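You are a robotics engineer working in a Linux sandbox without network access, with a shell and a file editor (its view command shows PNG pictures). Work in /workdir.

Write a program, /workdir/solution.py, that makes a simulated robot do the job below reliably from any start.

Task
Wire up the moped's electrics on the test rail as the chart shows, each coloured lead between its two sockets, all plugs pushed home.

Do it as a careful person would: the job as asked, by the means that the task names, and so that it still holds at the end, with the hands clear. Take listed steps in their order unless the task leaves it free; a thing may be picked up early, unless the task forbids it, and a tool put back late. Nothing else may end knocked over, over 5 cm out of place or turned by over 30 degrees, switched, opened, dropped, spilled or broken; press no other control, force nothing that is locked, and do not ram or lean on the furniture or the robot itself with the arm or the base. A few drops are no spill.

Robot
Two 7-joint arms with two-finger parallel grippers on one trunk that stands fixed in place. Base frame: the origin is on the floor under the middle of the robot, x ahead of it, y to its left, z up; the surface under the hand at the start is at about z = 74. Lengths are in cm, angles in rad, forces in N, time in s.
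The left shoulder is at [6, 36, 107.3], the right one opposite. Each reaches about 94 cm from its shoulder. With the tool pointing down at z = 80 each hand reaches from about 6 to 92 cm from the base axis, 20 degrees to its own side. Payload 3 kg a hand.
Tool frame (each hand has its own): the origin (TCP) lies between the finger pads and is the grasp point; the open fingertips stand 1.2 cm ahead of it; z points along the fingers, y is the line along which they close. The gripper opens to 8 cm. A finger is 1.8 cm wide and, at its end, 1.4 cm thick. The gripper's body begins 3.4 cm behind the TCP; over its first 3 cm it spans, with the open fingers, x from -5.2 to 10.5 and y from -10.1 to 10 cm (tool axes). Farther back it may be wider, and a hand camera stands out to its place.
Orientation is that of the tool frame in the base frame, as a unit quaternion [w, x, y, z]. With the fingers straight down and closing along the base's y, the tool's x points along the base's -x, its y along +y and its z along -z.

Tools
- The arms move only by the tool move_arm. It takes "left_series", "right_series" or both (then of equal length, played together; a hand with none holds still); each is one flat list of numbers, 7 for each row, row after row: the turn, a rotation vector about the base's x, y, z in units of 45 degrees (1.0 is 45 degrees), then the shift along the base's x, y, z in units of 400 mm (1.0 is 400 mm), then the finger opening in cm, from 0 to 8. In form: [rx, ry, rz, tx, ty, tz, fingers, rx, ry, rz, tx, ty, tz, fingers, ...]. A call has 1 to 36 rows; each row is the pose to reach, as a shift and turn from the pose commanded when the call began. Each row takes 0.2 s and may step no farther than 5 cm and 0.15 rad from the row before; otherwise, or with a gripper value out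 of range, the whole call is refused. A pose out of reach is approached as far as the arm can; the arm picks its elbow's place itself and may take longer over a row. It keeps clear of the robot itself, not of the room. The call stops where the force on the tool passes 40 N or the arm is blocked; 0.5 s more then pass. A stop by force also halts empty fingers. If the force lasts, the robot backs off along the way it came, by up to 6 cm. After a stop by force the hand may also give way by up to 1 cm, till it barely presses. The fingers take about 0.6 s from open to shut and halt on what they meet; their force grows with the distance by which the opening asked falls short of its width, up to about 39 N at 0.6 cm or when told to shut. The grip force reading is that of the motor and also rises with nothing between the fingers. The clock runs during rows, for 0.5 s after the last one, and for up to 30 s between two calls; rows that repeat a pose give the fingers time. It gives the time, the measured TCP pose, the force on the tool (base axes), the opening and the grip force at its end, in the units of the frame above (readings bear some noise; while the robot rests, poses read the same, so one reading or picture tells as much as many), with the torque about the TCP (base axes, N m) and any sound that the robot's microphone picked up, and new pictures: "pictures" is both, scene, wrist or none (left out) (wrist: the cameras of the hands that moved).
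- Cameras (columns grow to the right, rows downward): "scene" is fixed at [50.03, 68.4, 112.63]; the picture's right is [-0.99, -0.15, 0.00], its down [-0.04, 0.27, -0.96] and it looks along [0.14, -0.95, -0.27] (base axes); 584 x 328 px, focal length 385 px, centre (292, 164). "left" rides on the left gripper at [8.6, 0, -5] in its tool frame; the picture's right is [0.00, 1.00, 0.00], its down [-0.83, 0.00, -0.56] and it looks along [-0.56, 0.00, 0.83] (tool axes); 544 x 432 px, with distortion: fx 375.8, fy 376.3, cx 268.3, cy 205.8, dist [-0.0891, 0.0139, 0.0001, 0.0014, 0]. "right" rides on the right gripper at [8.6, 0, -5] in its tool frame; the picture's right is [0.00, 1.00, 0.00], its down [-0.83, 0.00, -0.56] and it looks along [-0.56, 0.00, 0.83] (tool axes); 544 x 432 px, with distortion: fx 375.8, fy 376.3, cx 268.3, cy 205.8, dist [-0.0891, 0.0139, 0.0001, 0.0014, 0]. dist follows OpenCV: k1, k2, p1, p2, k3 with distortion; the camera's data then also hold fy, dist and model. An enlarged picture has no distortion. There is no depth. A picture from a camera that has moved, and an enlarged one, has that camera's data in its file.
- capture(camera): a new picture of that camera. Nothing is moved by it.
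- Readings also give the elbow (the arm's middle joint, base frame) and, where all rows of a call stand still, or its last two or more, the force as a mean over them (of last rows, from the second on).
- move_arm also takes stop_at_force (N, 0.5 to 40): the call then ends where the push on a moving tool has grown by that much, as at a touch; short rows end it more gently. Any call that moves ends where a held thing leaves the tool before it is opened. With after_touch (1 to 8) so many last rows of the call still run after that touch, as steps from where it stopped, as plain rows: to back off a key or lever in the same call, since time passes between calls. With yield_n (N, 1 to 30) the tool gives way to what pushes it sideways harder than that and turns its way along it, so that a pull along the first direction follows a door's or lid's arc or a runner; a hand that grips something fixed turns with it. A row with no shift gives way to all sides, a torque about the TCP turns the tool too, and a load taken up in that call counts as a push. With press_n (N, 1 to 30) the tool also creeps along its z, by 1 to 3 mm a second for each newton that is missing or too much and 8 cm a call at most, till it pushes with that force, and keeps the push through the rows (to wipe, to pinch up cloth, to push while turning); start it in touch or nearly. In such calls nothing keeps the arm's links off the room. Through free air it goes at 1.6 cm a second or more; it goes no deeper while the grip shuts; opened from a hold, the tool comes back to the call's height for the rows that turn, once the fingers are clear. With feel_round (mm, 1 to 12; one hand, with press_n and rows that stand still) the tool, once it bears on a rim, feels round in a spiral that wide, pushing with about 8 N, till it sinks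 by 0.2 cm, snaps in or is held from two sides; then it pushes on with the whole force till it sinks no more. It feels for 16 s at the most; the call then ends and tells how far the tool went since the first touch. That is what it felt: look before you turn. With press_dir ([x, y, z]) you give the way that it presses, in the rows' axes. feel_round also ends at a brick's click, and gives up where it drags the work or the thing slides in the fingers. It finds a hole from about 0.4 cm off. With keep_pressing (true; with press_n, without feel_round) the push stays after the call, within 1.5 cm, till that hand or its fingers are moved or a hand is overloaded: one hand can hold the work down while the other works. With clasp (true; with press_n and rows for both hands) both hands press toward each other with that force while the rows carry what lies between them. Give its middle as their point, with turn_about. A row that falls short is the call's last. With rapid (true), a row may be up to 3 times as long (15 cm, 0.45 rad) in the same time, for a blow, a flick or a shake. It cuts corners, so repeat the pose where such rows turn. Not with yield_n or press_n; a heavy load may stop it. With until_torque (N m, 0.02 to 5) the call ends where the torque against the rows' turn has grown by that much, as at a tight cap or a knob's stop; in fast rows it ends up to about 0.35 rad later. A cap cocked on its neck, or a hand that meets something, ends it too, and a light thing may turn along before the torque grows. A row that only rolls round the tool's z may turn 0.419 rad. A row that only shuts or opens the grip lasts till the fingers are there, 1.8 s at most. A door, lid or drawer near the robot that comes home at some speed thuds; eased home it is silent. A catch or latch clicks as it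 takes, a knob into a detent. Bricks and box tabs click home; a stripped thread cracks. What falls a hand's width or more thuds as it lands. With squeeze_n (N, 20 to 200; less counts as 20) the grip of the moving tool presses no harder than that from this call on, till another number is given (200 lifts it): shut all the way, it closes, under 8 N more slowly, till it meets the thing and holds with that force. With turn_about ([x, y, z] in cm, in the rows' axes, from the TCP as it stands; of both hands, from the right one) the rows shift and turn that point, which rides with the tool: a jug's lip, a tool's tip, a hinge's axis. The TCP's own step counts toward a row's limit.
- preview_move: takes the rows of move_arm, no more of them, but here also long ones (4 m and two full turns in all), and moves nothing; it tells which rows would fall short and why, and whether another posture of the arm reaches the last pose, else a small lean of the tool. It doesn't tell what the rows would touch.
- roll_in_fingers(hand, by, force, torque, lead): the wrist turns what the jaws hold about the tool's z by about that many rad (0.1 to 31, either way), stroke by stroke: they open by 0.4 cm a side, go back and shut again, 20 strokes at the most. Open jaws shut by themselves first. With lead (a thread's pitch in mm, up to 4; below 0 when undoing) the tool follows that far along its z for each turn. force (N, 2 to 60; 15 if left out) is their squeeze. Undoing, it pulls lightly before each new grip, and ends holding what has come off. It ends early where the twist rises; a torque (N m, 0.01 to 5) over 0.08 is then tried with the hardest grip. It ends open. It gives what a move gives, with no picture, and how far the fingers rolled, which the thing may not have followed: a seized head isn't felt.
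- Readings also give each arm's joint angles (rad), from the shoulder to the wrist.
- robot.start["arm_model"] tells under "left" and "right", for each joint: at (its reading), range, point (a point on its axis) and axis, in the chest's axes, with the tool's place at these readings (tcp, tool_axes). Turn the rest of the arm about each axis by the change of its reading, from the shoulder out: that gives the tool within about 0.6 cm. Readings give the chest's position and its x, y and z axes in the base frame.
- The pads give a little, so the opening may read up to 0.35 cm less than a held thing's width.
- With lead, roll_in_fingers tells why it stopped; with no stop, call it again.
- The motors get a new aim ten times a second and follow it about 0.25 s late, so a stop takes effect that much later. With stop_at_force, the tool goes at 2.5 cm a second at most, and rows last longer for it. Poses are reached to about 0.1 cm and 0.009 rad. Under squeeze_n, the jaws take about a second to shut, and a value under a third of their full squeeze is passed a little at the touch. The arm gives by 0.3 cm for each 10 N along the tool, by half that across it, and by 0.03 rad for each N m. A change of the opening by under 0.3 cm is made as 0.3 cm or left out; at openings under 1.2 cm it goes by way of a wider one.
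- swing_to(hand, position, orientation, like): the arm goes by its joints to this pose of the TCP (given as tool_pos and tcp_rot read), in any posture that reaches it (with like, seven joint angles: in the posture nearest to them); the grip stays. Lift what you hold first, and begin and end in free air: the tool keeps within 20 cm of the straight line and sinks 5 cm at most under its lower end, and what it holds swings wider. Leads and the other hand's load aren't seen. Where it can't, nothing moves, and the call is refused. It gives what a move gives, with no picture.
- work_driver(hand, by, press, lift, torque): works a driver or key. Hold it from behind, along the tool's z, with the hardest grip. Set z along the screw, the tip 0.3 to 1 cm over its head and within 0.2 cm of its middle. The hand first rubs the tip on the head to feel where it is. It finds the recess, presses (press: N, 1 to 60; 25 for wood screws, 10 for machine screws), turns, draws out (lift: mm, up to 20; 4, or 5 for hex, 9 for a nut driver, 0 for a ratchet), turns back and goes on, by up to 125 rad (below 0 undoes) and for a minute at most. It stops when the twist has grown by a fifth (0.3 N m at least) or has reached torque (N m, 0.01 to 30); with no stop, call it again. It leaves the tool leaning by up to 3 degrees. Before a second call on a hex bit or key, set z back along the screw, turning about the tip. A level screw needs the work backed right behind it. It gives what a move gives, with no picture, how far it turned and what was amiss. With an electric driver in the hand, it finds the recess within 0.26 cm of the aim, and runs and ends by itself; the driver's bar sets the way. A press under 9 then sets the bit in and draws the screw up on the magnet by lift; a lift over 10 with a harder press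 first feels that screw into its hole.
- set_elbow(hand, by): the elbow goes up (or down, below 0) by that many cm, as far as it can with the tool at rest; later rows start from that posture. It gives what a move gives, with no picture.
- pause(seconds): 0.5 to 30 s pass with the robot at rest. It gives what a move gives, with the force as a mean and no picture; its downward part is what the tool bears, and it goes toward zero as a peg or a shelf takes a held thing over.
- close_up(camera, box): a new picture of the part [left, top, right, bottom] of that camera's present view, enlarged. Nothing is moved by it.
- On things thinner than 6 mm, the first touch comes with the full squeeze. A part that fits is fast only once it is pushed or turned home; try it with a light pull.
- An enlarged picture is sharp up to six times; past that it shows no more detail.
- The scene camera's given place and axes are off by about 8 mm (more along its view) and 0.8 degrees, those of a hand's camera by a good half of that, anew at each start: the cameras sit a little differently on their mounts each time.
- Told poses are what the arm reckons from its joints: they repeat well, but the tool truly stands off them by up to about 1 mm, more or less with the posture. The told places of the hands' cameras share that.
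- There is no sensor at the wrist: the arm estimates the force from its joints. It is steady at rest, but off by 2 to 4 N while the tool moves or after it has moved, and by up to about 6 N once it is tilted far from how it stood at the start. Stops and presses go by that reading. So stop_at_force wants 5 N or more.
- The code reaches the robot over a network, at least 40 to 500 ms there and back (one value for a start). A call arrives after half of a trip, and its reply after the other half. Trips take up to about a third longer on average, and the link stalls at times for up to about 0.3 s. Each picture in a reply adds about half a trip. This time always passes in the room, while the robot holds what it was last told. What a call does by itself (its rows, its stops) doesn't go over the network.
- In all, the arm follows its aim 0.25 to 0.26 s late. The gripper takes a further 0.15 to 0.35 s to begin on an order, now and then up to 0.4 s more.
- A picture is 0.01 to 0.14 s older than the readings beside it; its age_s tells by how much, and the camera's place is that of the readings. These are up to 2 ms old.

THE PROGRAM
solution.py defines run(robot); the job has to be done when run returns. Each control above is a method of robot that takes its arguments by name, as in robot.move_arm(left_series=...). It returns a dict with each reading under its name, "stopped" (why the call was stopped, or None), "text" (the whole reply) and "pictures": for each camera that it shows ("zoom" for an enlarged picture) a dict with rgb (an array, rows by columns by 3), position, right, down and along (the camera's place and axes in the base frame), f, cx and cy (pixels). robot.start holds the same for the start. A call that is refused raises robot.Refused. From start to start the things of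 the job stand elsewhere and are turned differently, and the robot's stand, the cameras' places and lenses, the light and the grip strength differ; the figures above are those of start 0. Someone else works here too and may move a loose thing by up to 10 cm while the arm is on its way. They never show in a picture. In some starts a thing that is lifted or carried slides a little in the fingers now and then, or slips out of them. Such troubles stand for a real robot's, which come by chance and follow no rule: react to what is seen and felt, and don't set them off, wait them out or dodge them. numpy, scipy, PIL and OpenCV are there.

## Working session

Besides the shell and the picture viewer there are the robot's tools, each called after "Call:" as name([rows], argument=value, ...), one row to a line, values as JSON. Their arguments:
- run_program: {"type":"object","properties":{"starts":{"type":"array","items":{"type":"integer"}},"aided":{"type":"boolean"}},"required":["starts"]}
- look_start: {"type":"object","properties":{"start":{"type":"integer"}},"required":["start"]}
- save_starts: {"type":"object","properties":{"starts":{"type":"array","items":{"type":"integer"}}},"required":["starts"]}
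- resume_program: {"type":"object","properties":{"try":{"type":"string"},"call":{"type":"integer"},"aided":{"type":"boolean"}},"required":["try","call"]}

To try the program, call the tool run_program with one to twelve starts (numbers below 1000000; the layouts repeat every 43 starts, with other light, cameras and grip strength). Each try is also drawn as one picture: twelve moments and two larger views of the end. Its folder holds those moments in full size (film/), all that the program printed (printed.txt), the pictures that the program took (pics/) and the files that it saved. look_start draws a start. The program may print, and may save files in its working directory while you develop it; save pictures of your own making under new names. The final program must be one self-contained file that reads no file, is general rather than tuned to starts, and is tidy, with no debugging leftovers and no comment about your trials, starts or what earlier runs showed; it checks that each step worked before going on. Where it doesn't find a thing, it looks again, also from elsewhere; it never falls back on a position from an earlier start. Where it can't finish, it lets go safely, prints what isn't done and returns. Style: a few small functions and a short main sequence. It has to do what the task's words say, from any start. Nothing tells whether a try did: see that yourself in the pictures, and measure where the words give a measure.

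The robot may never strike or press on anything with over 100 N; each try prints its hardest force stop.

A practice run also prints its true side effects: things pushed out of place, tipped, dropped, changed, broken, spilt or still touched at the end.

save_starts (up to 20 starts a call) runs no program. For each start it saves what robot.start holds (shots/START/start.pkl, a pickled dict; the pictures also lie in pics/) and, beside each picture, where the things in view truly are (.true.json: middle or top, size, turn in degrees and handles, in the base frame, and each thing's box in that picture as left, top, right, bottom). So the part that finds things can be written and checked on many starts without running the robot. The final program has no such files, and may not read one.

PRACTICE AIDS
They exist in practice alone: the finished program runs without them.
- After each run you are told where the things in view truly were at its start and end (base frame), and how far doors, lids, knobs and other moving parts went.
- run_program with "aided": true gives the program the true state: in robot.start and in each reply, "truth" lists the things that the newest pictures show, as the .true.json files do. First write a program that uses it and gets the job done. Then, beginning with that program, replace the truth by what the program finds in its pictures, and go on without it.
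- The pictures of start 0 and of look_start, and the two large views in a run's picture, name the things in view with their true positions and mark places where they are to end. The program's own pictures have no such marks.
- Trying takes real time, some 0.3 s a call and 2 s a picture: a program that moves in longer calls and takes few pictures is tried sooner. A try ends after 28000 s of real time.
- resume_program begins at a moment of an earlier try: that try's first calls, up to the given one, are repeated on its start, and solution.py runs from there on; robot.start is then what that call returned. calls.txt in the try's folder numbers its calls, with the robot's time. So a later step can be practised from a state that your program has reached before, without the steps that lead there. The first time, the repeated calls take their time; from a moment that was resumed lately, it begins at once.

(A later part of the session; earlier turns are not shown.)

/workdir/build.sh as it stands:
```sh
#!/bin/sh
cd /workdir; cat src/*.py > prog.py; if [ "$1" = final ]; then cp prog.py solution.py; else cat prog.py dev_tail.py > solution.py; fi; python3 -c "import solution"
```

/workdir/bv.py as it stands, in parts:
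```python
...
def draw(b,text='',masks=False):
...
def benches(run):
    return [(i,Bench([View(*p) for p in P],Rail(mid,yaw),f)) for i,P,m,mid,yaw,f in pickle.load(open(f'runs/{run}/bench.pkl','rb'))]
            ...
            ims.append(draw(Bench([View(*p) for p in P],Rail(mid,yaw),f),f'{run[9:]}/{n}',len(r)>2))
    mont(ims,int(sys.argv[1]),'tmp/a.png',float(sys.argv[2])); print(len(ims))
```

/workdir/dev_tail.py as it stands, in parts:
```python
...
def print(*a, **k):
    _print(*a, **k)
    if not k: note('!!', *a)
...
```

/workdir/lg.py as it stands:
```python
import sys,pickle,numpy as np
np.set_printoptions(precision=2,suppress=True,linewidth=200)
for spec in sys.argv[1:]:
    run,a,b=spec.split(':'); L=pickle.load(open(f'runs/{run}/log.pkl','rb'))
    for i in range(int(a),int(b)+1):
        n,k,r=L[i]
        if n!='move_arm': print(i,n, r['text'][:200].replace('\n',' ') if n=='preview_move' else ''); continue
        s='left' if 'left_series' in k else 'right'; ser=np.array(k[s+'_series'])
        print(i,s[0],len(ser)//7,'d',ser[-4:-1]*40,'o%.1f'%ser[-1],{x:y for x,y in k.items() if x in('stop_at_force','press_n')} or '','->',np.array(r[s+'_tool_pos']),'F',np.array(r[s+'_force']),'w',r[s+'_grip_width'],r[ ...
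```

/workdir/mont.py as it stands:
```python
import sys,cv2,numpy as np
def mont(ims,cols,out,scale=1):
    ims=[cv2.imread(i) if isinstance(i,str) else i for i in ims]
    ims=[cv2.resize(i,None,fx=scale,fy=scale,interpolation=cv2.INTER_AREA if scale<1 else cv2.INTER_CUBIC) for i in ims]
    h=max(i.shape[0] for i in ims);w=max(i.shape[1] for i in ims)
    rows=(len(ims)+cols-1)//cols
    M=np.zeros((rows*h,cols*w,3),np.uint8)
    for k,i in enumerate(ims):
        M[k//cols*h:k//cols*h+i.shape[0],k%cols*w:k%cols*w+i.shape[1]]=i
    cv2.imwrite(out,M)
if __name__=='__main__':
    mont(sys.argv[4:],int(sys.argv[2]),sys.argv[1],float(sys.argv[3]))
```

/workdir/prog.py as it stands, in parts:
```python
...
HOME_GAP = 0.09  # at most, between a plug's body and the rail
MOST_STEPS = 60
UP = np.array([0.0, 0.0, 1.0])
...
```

Call:
resume_program(try="026_start1015", call=61)

```text
start 1015: the program ran to its end; ended at 936 s after 469 calls; force stops 0; side effects: none; picture: runs/027_start1015/film.png
truly, at the start (base frame, cm): blue lead middle [61.2, 20.9, 74.3]; blue plug middle [70.7, 26.5, 74.6], turned -71.0 degrees; blue plug middle [72.2, 22.0, 74.6], turned -71.0 degrees; yellow lead middle [54.6, -5.7, 74.3]; yellow plug middle [65.3, -3.2, 74.6], turned -89.0 degrees; yellow plug middle [65.4, -8.0, 74.6], turned -89.0 degrees; green lead middle [52.3, 14.1, 74.3]; green plug middle [63.4, 15.5, 74.6], turned -93.0 degrees; green plug middle [62.8, 10.8, 74.6], turned -95.0 degrees; white lead middle [59.6, -19.7, 74.3]; white plug middle [69.7, -15.3, 74.6], turned -79.0 degrees; white plug middle [70.7, -20.0, 74.6], turned -79.0 degrees; red lead middle [59.3, 11.0, 74.4]; red plug middle [69.7, 14.6, 74.6], turned -83.0 degrees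; red plug middle [70.3, 9.9, 74.6], turned -83.0 degrees; new bush middle [60.5, 53.0, 75.2], turned -90.0 degrees
truly, at the end (base frame, cm): blue lead middle [63.0, 26.7, 76.1]; blue plug middle [73.4, 28.4, 78.0], turned -90.0 degrees; blue plug middle [73.4, 23.2, 78.0], turned -90.0 degrees; yellow lead middle [63.0, 13.0, 76.2]; yellow plug middle [73.4, 18.0, 78.0], turned -90.0 degrees; yellow plug middle [73.4, 7.6, 78.0], turned -90.0 degrees; green lead middle [63.2, 8.6, 76.1]; green plug middle [73.4, 12.8, 78.0], turned -90.0 degrees; green plug middle [73.4, 2.4, 78.0], turned -90.0 degrees; white lead middle [63.0, -7.9, 76.0]; white plug middle [73.4, -2.8, 78.0], turned -90.0 degrees; white plug middle [73.4, -13.2, 78.0], turned -90.0 degrees; red lead middle [63.1, -13.7, 76.1]; red plug middle [73.4, -8.0, 78.0], turned -90.0 degrees; red plug middle [73.5, -18.4, 78.0], turned -90.0 degrees; new bush middle [54.5, 53.0, 75.2], turned -90.0 degrees
[0, 1, 2, 3, 4, 5, 6, 7, 8, 9]
```

Call:
resume_program(try="026_start1015", call=522)

```text
start 1015: the program ran to its end; ended at 1161 s after 138 calls; force stops 0; side effects: none; picture: runs/028_start1015/film.png
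truly, at the start (base frame, cm): blue lead middle [61.2, 20.9, 74.3]; blue plug middle [70.7, 26.5, 74.6], turned -71.0 degrees; blue plug middle [72.2, 22.0, 74.6], turned -71.0 degrees; yellow lead middle [54.6, -5.7, 74.3]; yellow plug middle [65.3, -3.2, 74.6], turned -89.0 degrees; yellow plug middle [65.4, -8.0, 74.6], turned -89.0 degrees; green lead middle [52.3, 14.1, 74.3]; green plug middle [63.4, 15.5, 74.6], turned -93.0 degrees; green plug middle [62.8, 10.8, 74.6], turned -95.0 degrees; white lead middle [59.6, -19.7, 74.3]; white plug middle [69.7, -15.3, 74.6], turned -79.0 degrees; white plug middle [70.7, -20.0, 74.6], turned -79.0 degrees; red lead middle [59.3, 11.0, 74.4]; red plug middle [69.7, 14.6, 74.6], turned -83.0 degrees; red plug middle [70.3, 9.9, 74.6], turned -83.0 degrees; new bush middle [60.5, 53.0, 75.2], turned -90.0 degrees
truly, at the end (base frame, cm): blue lead middle [67.9, 24.1, 77.7]; blue plug middle [73.4, 28.4, 78.0], turned -89.0 degrees; blue plug middle [73.4, 23.3, 78.0], turned -92.0 degrees; yellow lead middle [63.0, 13.0, 76.2]; yellow plug middle [73.4, 18.0, 78.0], turned -90.0 degrees; yellow plug middle [73.4, 7.6, 78.0], turned -90.0 degrees; green lead middle [63.2, 8.5, 76.0]; green plug middle [73.4, 12.8, 78.0], turned -90.0 degrees; green plug middle [73.4, 2.4, 78.0], turned -90.0 degrees; white lead middle [63.0, -7.9, 76.0]; white plug middle [73.4, -2.8, 78.0], turned -90.0 degrees; white plug middle [73.5, -13.2, 78.0], turned -90.0 degrees; red lead middle [63.1, -13.7, 76.1]; red plug middle [73.4, -8.0, 78.0], turned -90.0 degrees; red plug middle [73.5, -18.4, 78.0], turned -90.0 degrees; new bush middle [54.5, 53.0, 75.2], turned -90.0 degrees
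Setback: the left hand did not get to its place (stopped in row 2 (left hand): the force on the tool changed by as much as was asked; the commanded pose now lies on the row's line, as far along as the tool got)
Setback: the fingers shut to 0.00 cm, which is not what they came for
Setback: the fingers came down on something
[0, 1, 2, 3, 4, 5, 6, 7, 8, 9]
```

Call:
resume_program(try="026_start1015", call=680)

```text
start 1015: the program ran to its end; ended at 2278 s after 549 calls; force stops 0; side effects: none; picture: runs/029_start1015/film.png
truly, at the start (base frame, cm): blue lead middle [61.2, 20.9, 74.3]; blue plug middle [70.7, 26.5, 74.6], turned -71.0 degrees; blue plug middle [72.2, 22.0, 74.6], turned -71.0 degrees; yellow lead middle [54.6, -5.7, 74.3]; yellow plug middle [65.3, -3.2, 74.6], turned -89.0 degrees; yellow plug middle [65.4, -8.0, 74.6], turned -89.0 degrees; green lead middle [52.3, 14.1, 74.3]; green plug middle [63.4, 15.5, 74.6], turned -93.0 degrees; green plug middle [62.8, 10.8, 74.6], turned -95.0 degrees; white lead middle [59.6, -19.7, 74.3]; white plug middle [69.7, -15.3, 74.6], turned -79.0 degrees; white plug middle [70.7, -20.0, 74.6], turned -79.0 degrees; red lead middle [59.3, 11.0, 74.4]; red plug middle [69.7, 14.6, 74.6], turned -83.0 degrees; red plug middle [70.3, 9.9, 74.6], turned -83.0 degrees; new bush middle [60.5, 53.0, 75.2], turned -90.0 degrees
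truly, at the end (base frame, cm): blue lead middle [68.0, 20.7, 78.1]; blue plug middle [73.4, 28.4, 78.0], turned -90.0 degrees; blue plug middle [73.4, 23.2, 78.0], turned 90.0 degrees; yellow lead middle [63.1, 13.1, 76.0]; yellow plug middle [73.4, 18.0, 78.0], turned -90.0 degrees; yellow plug middle [73.4, 7.6, 78.0], turned -90.0 degrees; green lead middle [63.2, 8.5, 76.0]; green plug middle [73.4, 12.8, 78.0], turned -90.0 degrees; green plug middle [73.4, 2.4, 78.0], turned -90.0 degrees; white lead middle [63.0, -7.9, 76.0]; white plug middle [73.4, -2.8, 78.0], turned -90.0 degrees; white plug middle [73.5, -13.2, 78.0], turned -90.0 degrees; red lead middle [63.1, -13.7, 76.1]; red plug middle [73.4, -8.0, 78.0], turned -90.0 degrees; red plug middle [73.5, -18.4, 78.0], turned -90.0 degrees; new bush middle [54.5, 53.0, 75.2], turned -90.0 degrees
Setback: the left hand did not get to its place (stopped in row 1 (left hand): the force on the tool changed by as much as was asked; the commanded pose now lies on the row's line, as far along as the tool got)
Setback: the blue plug is not where it was
Setback: the fingers came down on something
Setback: the blue lead is not where it was
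Setback: the fingers came down on something
Setback: the fingers came down on something
Setback: the fingers shut to 0.00 cm, which is not what they came for
Setback: the fingers came down on something
Setback: the fingers came down on something
Setback: the fingers came down on something
Setback: the blue plug sits badly in the fingers
Setback: the fingers shut to 0.00 cm, which is not what they came for
Setback: the blue plug is not where it was
Setback: the blue plug is not where it was
Setback: the fingers came down on something
Setback: the fingers shut to 0.59 cm, which is not what they came for
Setback: the blue plug sits badly in the fingers
Setback: the blue lead is not where it was
[0, 1, 2, 3, 4, 5, 6, 7, 8, 9]
```

Call:
resume_program(try="026_start1015", call=873)

```text
start 1015: the program ran to its end; ended at 2035 s after 230 calls; force stops 0; side effects: none; picture: runs/030_start1015/film.png
truly, at the start (base frame, cm): blue lead middle [61.2, 20.9, 74.3]; blue plug middle [70.7, 26.5, 74.6], turned -71.0 degrees; blue plug middle [72.2, 22.0, 74.6], turned -71.0 degrees; yellow lead middle [54.6, -5.7, 74.3]; yellow plug middle [65.3, -3.2, 74.6], turned -89.0 degrees; yellow plug middle [65.4, -8.0, 74.6], turned -89.0 degrees; green lead middle [52.3, 14.1, 74.3]; green plug middle [63.4, 15.5, 74.6], turned -93.0 degrees; green plug middle [62.8, 10.8, 74.6], turned -95.0 degrees; white lead middle [59.6, -19.7, 74.3]; white plug middle [69.7, -15.3, 74.6], turned -79.0 degrees; white plug middle [70.7, -20.0, 74.6], turned -79.0 degrees; red lead middle [59.3, 11.0, 74.4]; red plug middle [69.7, 14.6, 74.6], turned -83.0 degrees; red plug middle [70.3, 9.9, 74.6], turned -83.0 degrees; new bush middle [60.5, 53.0, 75.2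], turned -90.0 degrees
truly, at the end (base frame, cm): blue lead middle [63.8, 24.4, 76.2]; blue plug middle [73.4, 28.4, 78.0], turned -90.0 degrees; blue plug middle [73.4, 23.2, 78.0], turned -90.0 degrees; yellow lead middle [63.0, 13.0, 76.2]; yellow plug middle [73.4, 18.0, 78.0], turned -90.0 degrees; yellow plug middle [73.4, 7.6, 78.0], turned -90.0 degrees; green lead middle [63.2, 8.5, 76.0]; green plug middle [73.4, 12.8, 78.0], turned -90.0 degrees; green plug middle [73.4, 2.4, 78.0], turned -90.0 degrees; white lead middle [63.0, -7.9, 76.0]; white plug middle [73.4, -2.8, 78.0], turned -90.0 degrees; white plug middle [73.5, -13.2, 78.0], turned -90.0 degrees; red lead middle [63.1, -13.7, 76.1]; red plug middle [73.4, -8.0, 78.0], turned -90.0 degrees; red plug middle [73.5, -18.4, 78.0], turned -90.0 degrees; new bush middle [54.5, 53.0, 75.2], turned -90.0 degrees
Setback: the left hand did not get to its place (stopped in row 2 (left hand): the force on the tool changed by as much as was asked; the commanded pose now lies on the row's line, as far along as the tool got)
Setback: the fingers shut to 0.00 cm, which is not what they came for
Setback: the fingers came down on something
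Setback: the fingers came down on something
Setback: the left hand did not get to its place (stopped in row 2 (left hand): the force on the tool changed by as much as was asked; the commanded pose now lies on the row's line, as far along as the tool got)
Setback: the fingers came down on something
Setback: the fingers came down on something
Setback: the fingers shut to 0.00 cm, which is not what they came for
[0, 1, 2, 3, 4, 5, 6, 7, 8, 9]
```

```bash
cd /workdir && ./build.sh final && md5sum solution.py && for r in 028 029 030; do echo "== $r"; grep -v "find_gap\|next_lead\|swing\|next_plugs" runs/${r}_start1015/notes.txt | sed 's/ (stopped in row.*//; s/np.float64//g' | cut -c1-105 | awk '/--- step/{printf "\n%s %s:", $1, $5; next} {sub(/^\[[0-9]+ [0-9]+s\] /,""); printf " | %s", $0}' | sed 's/plan_grip  -> None/nogrip/g; s/plan_grip  -> ([^)]*)/GRIP/g; s/plan_pinch  -> (\[[^]]*\] \([0-9.]*\)[^)]*)/pinch \1/g; s/!! Setback: //g; s/close_on  -> None//g' | cut -c1-190; echo; done
```

```text
5e41f86e2196304f65d6b07b9d3bddfa  solution.py
== 028

[9 0: | !! hole not found 2 -10 | !! hole not found 7 -10 | nogrip  | pinch 5.00  |  w 0.22 dz 0.03 | the left hand did not get to its place
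[52 1: | nogrip  | pinch 5.00  | the fingers shut to 0.00 cm, which is not what they came for
[71 2: | GRIP  | the fingers came down on something
[89 3: | GRIP  |  w 1.23 dz 0.13 | find_held_plug -> x(p-0.7,m0.91) [-0.29  0.16 -0.09] | press moved 0.52 snap False,True | insert (left blue 1) -> None [ 0.17 -0.13  0.09] F[-11.2   0.6  -

== 029

[9 0: | nogrip  | pinch 5.00  |  w 0.15 dz 0.03 | the left hand did not get to its place
[52 1: | nogrip  | pinch 5.00  |  w 0.22 dz 0.02 | set_down (left [50.12 34.15 74.4 ] 75.20) -> None 
[75 2: | GRIP  | the blue plug is not where it was
[90 3: | GRIP  | the fingers came down on something
[108 4: | pinch 9.05  | the blue lead is not where it was
[123 5: | GRIP  | the fingers came down on something
[141 6: | GRIP  | the fingers came down on something
[159 7: | pinch 12.50  | the fingers shut to 0.00 cm, which is not what they came for
[178 8: | GRIP  | the fingers came down on something
[197 9: | GRIP  | the fingers came down on something
[215 10: | pinch 5.00  |  w 0.24 dz 0.02 | set_down (left [54.25 18.57 74.4 ] 75.20) -> None 
[239 11: | GRIP  | the fingers came down on something
[259 12: | GRIP  |  w 1.18 dz 0.02 |    preview left_ left hand would fall short: row 2 (row 2: joint 3 at its end (1 is at the sh | find_held_plug -> x(p0.0,m0.52) [ 0.78 -0.    0.53] | set
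[292 13: | pinch 3.80  | the fingers shut to 0.00 cm, which is not what they came for
[311 14: | GRIP  | the blue plug is not where it was
[326 15: | GRIP  | the blue plug is not where it was
[341 16: | pinch 9.05  |  w 0.14 dz 0.01 | set_down (left [53.88 32.52 74.4 ] 75.20) -> None 
[364 17: | GRIP  | the fingers came down on something
[382 18: | GRIP  |  w 1.18 dz 0.02 | find_held_plug -> x(p0.0,m0.71) [-0.1   0.08 -0.02] | !! hole not found 1 -125 | press moved 0.45 snap False,True | insert (left blue 1) -> None [-0.12 -
[422 19: |  w 1.19 dz -0.03 | press moved 0.31 snap False,False |  w 1.19 dz 0.03 | find_held_plug -> x(p0.0,m0.38) [ 0.   -0.14  0.66] | set_down (left [57.21 27.14 74.4 ] 75.45) -> None  |
[484 20: | pinch 12.95  | the blue lead is not where it was
[499 21: | GRIP  |  w 1.16 dz 0.05 | find_held_plug -> x(p0.0,m0.73) [ 0.49  0.07 -0.21] | !! hole not found 1 -125 | press moved 0.60 snap False,True | insert (left blue 1) -> None [-0.15 -

== 030

[9 0: | nogrip  | pinch 5.00  |  w 0.15 dz 0.03 | the left hand did not get to its place
[51 1: | nogrip  | pinch 5.00  | the fingers shut to 0.00 cm, which is not what they came for
[70 2: | GRIP  | the fingers came down on something
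[88 3: | GRIP  | the fingers came down on something
[106 4: | pinch 8.90  |  w 0.21 dz 0.02 | the left hand did not get to its place
[126 5: | GRIP  | the fingers came down on something
[144 6: | GRIP  | the fingers came down on something
[162 7: | pinch 8.90  | the fingers shut to 0.00 cm, which is not what they came for
[181 8: | GRIP  |  w 1.16 dz 0.25 | find_held_plug -> x(p-1.5,m0.94) [-0.2   0.09 -0.23] | press moved 1.15 snap False,True | insert (left blue 1) -> None [-0.01 -0.1   0.28] F[-11.5  -0.1  
```

```bash
cd /workdir && python3 - <<'E'
from bv import *
ims=[]
for n,(i,b) in enumerate(benches('029_start1015')):
    im=np.ascontiguousarray(draw(b,'')[:215,20:240]); cv2.putText(im,str(n),(3,210),0,0.7,(255,255,255),2); ims.append(im)
print(len(ims)); mont(ims,7,'tmp/a.png',0.85)
E
```

```text
22
```

View /workdir/tmp/a.png

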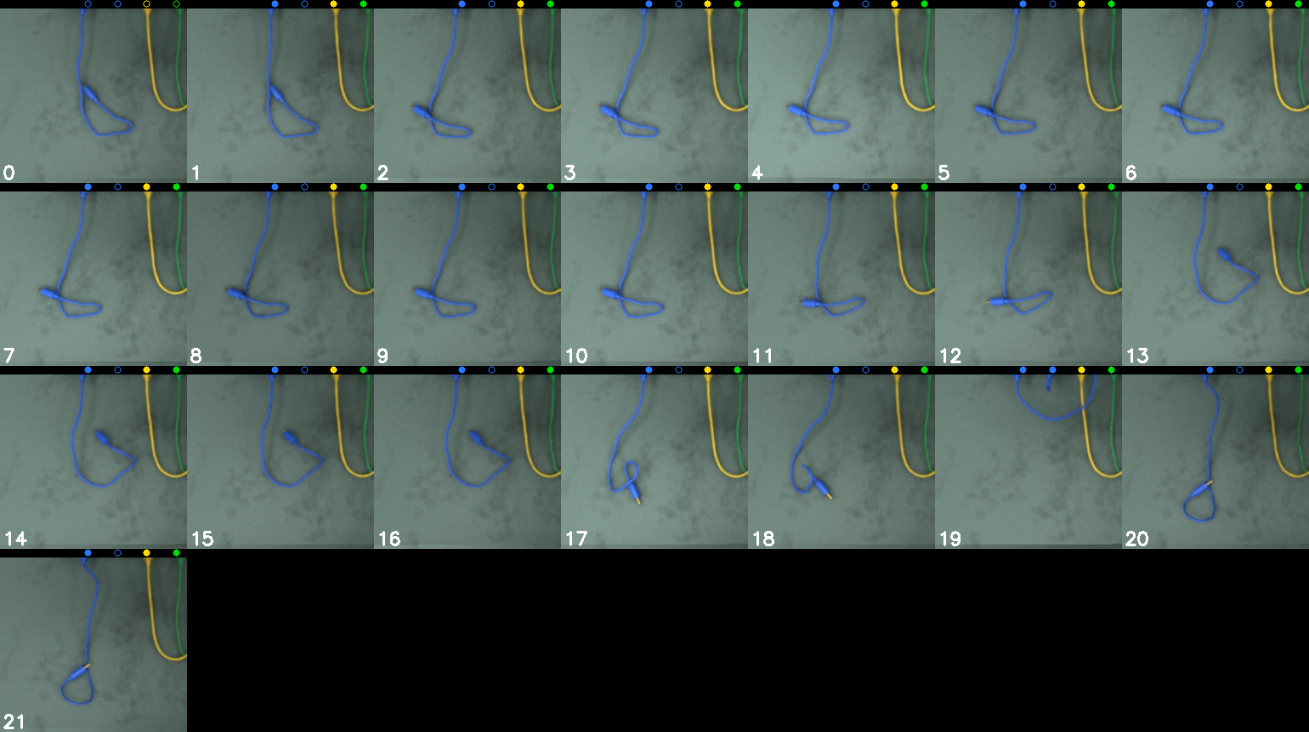

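```bash
cd /workdir && python3 lg.py 028_start1015:36:42 | cut -c1-170; echo; python3 lg.py 029_start1015:36:42 | cut -c1-170; echo; python3 lg.py 030_start1015:35:41 030_start1015:110:116| cut -c1-170; echo; python3 lg.py 030_start1015:74:79 030_start1015:92:97 | cut -c1-170; grep -l "did not get to its place (stopped" runs/02[0-7]_*/printed.txt
```

```text
36 capture 
37 l 1 d [ 0.07 -0.05 -3.  ] o2.4  -> [53.3  34.29 79.28] F [-1.4  2.8 -1.6] w 2.38 0.0   
38 l 7 d [ 0.03 -0.02 -3.63] o2.4 {'stop_at_force': 8} -> [53.37 34.25 75.57] F [-1.5  1.  -2.5] w 2.38 0.1   
39 l 5 d [ 0.   0.  -0.4] o2.4 {'stop_at_force': 8} -> [53.36 34.21 75.22] F [-0.9  0.9  1. ] w 2.38 0.0   
40 l 1 d [0. 0. 0.] o0.0  -> [53.37 34.21 75.23] F [ 0.1  0.7 -0.1] w 0.22 36.8   
41 l 2 d [-3.9   0.87  2.  ] o0.0 {'stop_at_force': 12} -> [52.68 34.31 76.29] F [ 4.6 -2.6 -0.7] w 0.21 37.2 STOP  
42 l 1 d [0. 0. 0.] o4.5  -> [52.82 34.29 76.3 ] F [-1.2  0.9 -1.4] w 4.53 0.1   

36 capture 
37 l 1 d [ 0.06 -0.   -3.  ] o2.4  -> [54.32 28.66 79.27] F [-1.1  0.9  0.3] w 2.42 0.2   
38 l 7 d [ 0.01  0.01 -3.63] o2.4 {'stop_at_force': 8} -> [54.35 28.76 75.56] F [-2.  -0.4  0. ] w 2.42 0.1   
39 l 5 d [ 0.   0.  -0.4] o2.4 {'stop_at_force': 8} -> [54.35 28.73 75.23] F [-1.1  1.4 -1.3] w 2.42 0.0   
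40 l 1 d [0. 0. 0.] o0.0  -> [54.35 28.72 75.23] F [-1.2  1.1 -1.3] w 0.15 37.2   
41 l 2 d [-3.9  0.9  2. ] o0.0 {'stop_at_force': 12} -> [53.74 29.01 76.13] F [ 4.1 -1.3 -1.1] w 0.16 36.6 STOP  
42 l 1 d [0. 0. 0.] o4.5  -> [53.82 29.03 76.2 ] F [-0.3  1.  -1.8] w 4.5 0.1   

35 capture 
36 l 1 d [-0.01 -0.02 -2.98] o2.4  -> [54.49 29.07 79.22] F [-1.3  1.2 -1.6] w 2.44 0.1   
37 l 7 d [-0.   -0.   -3.61] o2.4 {'stop_at_force': 8} -> [54.51 29.12 75.62] F [-2.1  1.3 -1.1] w 2.44 0.0   
38 l 5 d [ 0.   0.  -0.4] o2.4 {'stop_at_force': 8} -> [54.5  29.11 75.23] F [-0.4  0.7 -1. ] w 2.44 0.1   
39 l 1 d [0. 0. 0.] o0.0  -> [54.5  29.11 75.23] F [-0.5  0.1 -1.2] w 0.15 36.9   
40 l 2 d [-4.    0.07  2.  ] o0.0 {'stop_at_force': 12} -> [53.71 29.03 76.44] F [ 4.3  0.2 -0.5] w 0.16 36.8 STOP  
41 l 1 d [0. 0. 0.] o4.5  -> [53.8  28.99 76.5 ] F [-1.9  1.3 -1.5] w 4.54 0.0   
110 capture 
111 l 1 d [-0.    0.03 -3.01] o2.4  -> [52.22 26.93 79.29] F [-2.4  1.   0. ] w 2.36 0.1   
112 l 7 d [ 0.01  0.   -3.64] o2.4 {'stop_at_force': 8} -> [52.24 26.98 75.6 ] F [-2.   0.6 -1.9] w 2.36 0.0   
113 l 5 d [ 0.   0.  -0.4] o2.4 {'stop_at_force': 8} -> [52.26 26.98 75.22] F [-2.3 -0.3 -0.1] w 2.36 0.0   
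114 l 1 d [0. 0. 0.] o0.0  -> [52.26 26.98 75.22] F [-1.7 -0.4 -0.4] w 0.21 37.3   
115 l 2 d [-3.94 -0.67  2.  ] o0.0 {'stop_at_force': 12} -> [50.99 26.63 76.51] F [ 4.1  0.7 -0.2] w 0.21 37.5 STOP  
116 l 1 d [0. 0. 0.] o4.5  -> [51.06 26.64 76.55] F [-0.4  0.2 -1.5] w 4.46 0.0   

74 capture 
75 l 1 d [ 2.11  2.09 -2.5 ] o2.4  -> [59.38 28.8  79.4 ] F [-1.8 -0.3  0.8] w 2.36 0.0   
76 l 6 d [-0.02 -0.02 -3.58] o2.4 {'stop_at_force': 8} -> [59.34 28.72 75.88] F [-1.1  0.5  0.3] w 2.35 0.0   
77 l 5 d [ 0.   0.  -0.4] o2.4 {'stop_at_force': 8} -> [59.36 28.73 75.75] F [-2.2  0.6  2.3] w 2.36 0.1 STOP  
78 l 1 d [0. 0. 0.] o4.5  -> [59.4  28.68 75.77] F [1.3 0.5 4. ] w 4.42 0.0   
79 l 5 d [ 0.    0.   16.25] o4.5 {'stop_at_force': 12} -> [59.33 28.8  91.94] F [-1.3  0.7 -1.4] w 4.46 0.0   
92 capture 
93 l 1 d [ 2.12  1.92 -2.45] o2.4  -> [59.72 28.47 79.42] F [-1.9  0.9 -1.5] w 2.36 0.0   
94 l 6 d [ 0.01 -0.03 -3.59] o2.4 {'stop_at_force': 8} -> [59.79 28.42 75.88] F [-1.8 -0.2 -0.3] w 2.35 0.2   
95 l 5 d [ 0.   0.  -0.4] o2.4 {'stop_at_force': 8} -> [59.77 28.36 75.74] F [-1.5  0.1  2.5] w 2.36 0.6 STOP  
96 l 1 d [0. 0. 0.] o4.5  -> [59.85 28.32 75.76] F [0.9 0.6 2.6] w 4.43 0.0   
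97 l 5 d [ 0.    0.   16.26] o4.5 {'stop_at_force': 12} -> [59.73 28.44 91.94] F [-1.7  1.1 -0.2] w 4.46 0.0   
runs/020_start24/printed.txt
runs/020_start30/printed.txt
runs/024_start1/printed.txt
runs/026_start1015/printed.txt
```

```bash
cd /workdir && sed -i 's/^MOST_STEPS = 60/MOST_STEPS = 80/' src/00_head.py && ./build.sh final && cmp prog.py solution.py && md5sum solution.py && cp solution.py old/final_candidate_2.py && awk 'length>120{print FNR": "length}' solution.py; diff old/final_candidate_1.py solution.py
```

```text
f6cbb9ea02d24852c5bb2b3bf9af1f72  solution.py
50c50
< MOST_STEPS = 60
---
> MOST_STEPS = 80
537a538,541
>     def anchors(self, colour):
>         """The places of the sockets in which the lead is plugged."""
>         return [self.rail.sockets[socket] for socket in WIRING[colour] if socket in self.filled]
> 
563,564c567,568
<         for socket in set(WIRING[colour]) & self.filled:
<             best[apart(self.points, self.rail.sockets[socket]) < 2.8] = 0
---
>         for anchor in self.anchors(colour):
>             best[apart(self.points, anchor) < 2.8] = 0
583c587
<         """The area of other leads, and of its own under the fingers, where the open fingers come down round a point."""
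---
>         """The areas of other leads, and of its own under the fingers, where the open fingers come down at a point."""
588c592
<         return np.sum(others[cells] | own) * 0.1 ** 2
---
>         return np.sum(others[cells]) * 0.1 ** 2, np.sum(own & ~others[cells]) * 0.1 ** 2
641c645
<         anchors = [self.rail.sockets[socket] for socket in WIRING[colour] if socket in self.filled]
---
>         anchors = self.anchors(colour)
649,650c653,654
<         for socket in set(WIRING[colour]) & self.filled:
<             strain = apart(spots, self.rail.sockets[socket]) - (LEAD_LENGTH - 10 - trail)
---
>         for anchor in self.anchors(colour):
>             strain = apart(spots, anchor) - (LEAD_LENGTH - 10 - trail)
653a658,665
>     def curls(self, colour, point, spots):
>         """For each spot, whether the way there crosses the lead's own plugged-in half, which would curl it up."""
>         crossed = np.zeros(len(spots), bool)
>         for anchor in self.anchors(colour):
>             half = grown(self.trace(colour, anchor - 2 * self.rail.inward) < LOOP_DEPTH - 6, 0.75)
>             crossed |= half[self.cells(np.linspace(point, spots, 25))].any(0)
>         return crossed
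> 
676c688
<         costs = costs.max(0) + (0.15 + 8 * crowd_between(point, spots)) * way
---
>         costs = costs.max(0) + (0.15 + 8 * crowd_between(point, spots)) * way + 12 * self.curls(colour, point, spots)
707,708c719,720
< def plan_grip(bench, plug):
<     """The hand's heading and opening for this plug, or None if it cannot be taken cleanly."""
---
> def plan_grip(bench, plug, bold):
>     """The hand's heading and opening for this plug, or None. A bold grip may push the plug's own cable aside."""
714,715c726,727
<     clash = bench.clash(plug.colour, bench.others(plug.colour), point, yaw, opening, 3.4)
<     return (yaw, opening) if clash < 0.05 else None
---
>     foreign, own = bench.clash(plug.colour, bench.others(plug.colour), point, yaw, opening, 3.4)
>     return (yaw, opening) if foreign + (0 if bold else own) < 0.05 else None
728,729c740,741
<                 cost += abs(length - wanted) + 50 * bench.clash(colour, others, point, yaw, opening, finger_length)
<                 cost += 15 * sum(apart(point, earlier) < 2 for earlier in tried)
---
>                 cost += 50 * sum(bench.clash(colour, others, point, yaw, opening, finger_length))
>                 cost += abs(length - wanted) + 15 * sum(apart(point, earlier) < 2 for earlier in tried)
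901c913
< def plug_in(arms, bench, plug, socket):
---
> def plug_in(arms, bench, plug, socket, bold):
903c915
<     grip, (home, turn) = plan_grip(bench, plug), home_pose(bench.rail, socket)
---
>     grip, (home, turn) = plan_grip(bench, plug, bold), home_pose(bench.rail, socket)
960c972
<     if any(plug_in(arms, bench, plug, socket) for plug, socket in choices):
---
>     if any(plug_in(arms, bench, plug, socket, bold=record.steps[colour] > 2) for plug, socket in choices):
```

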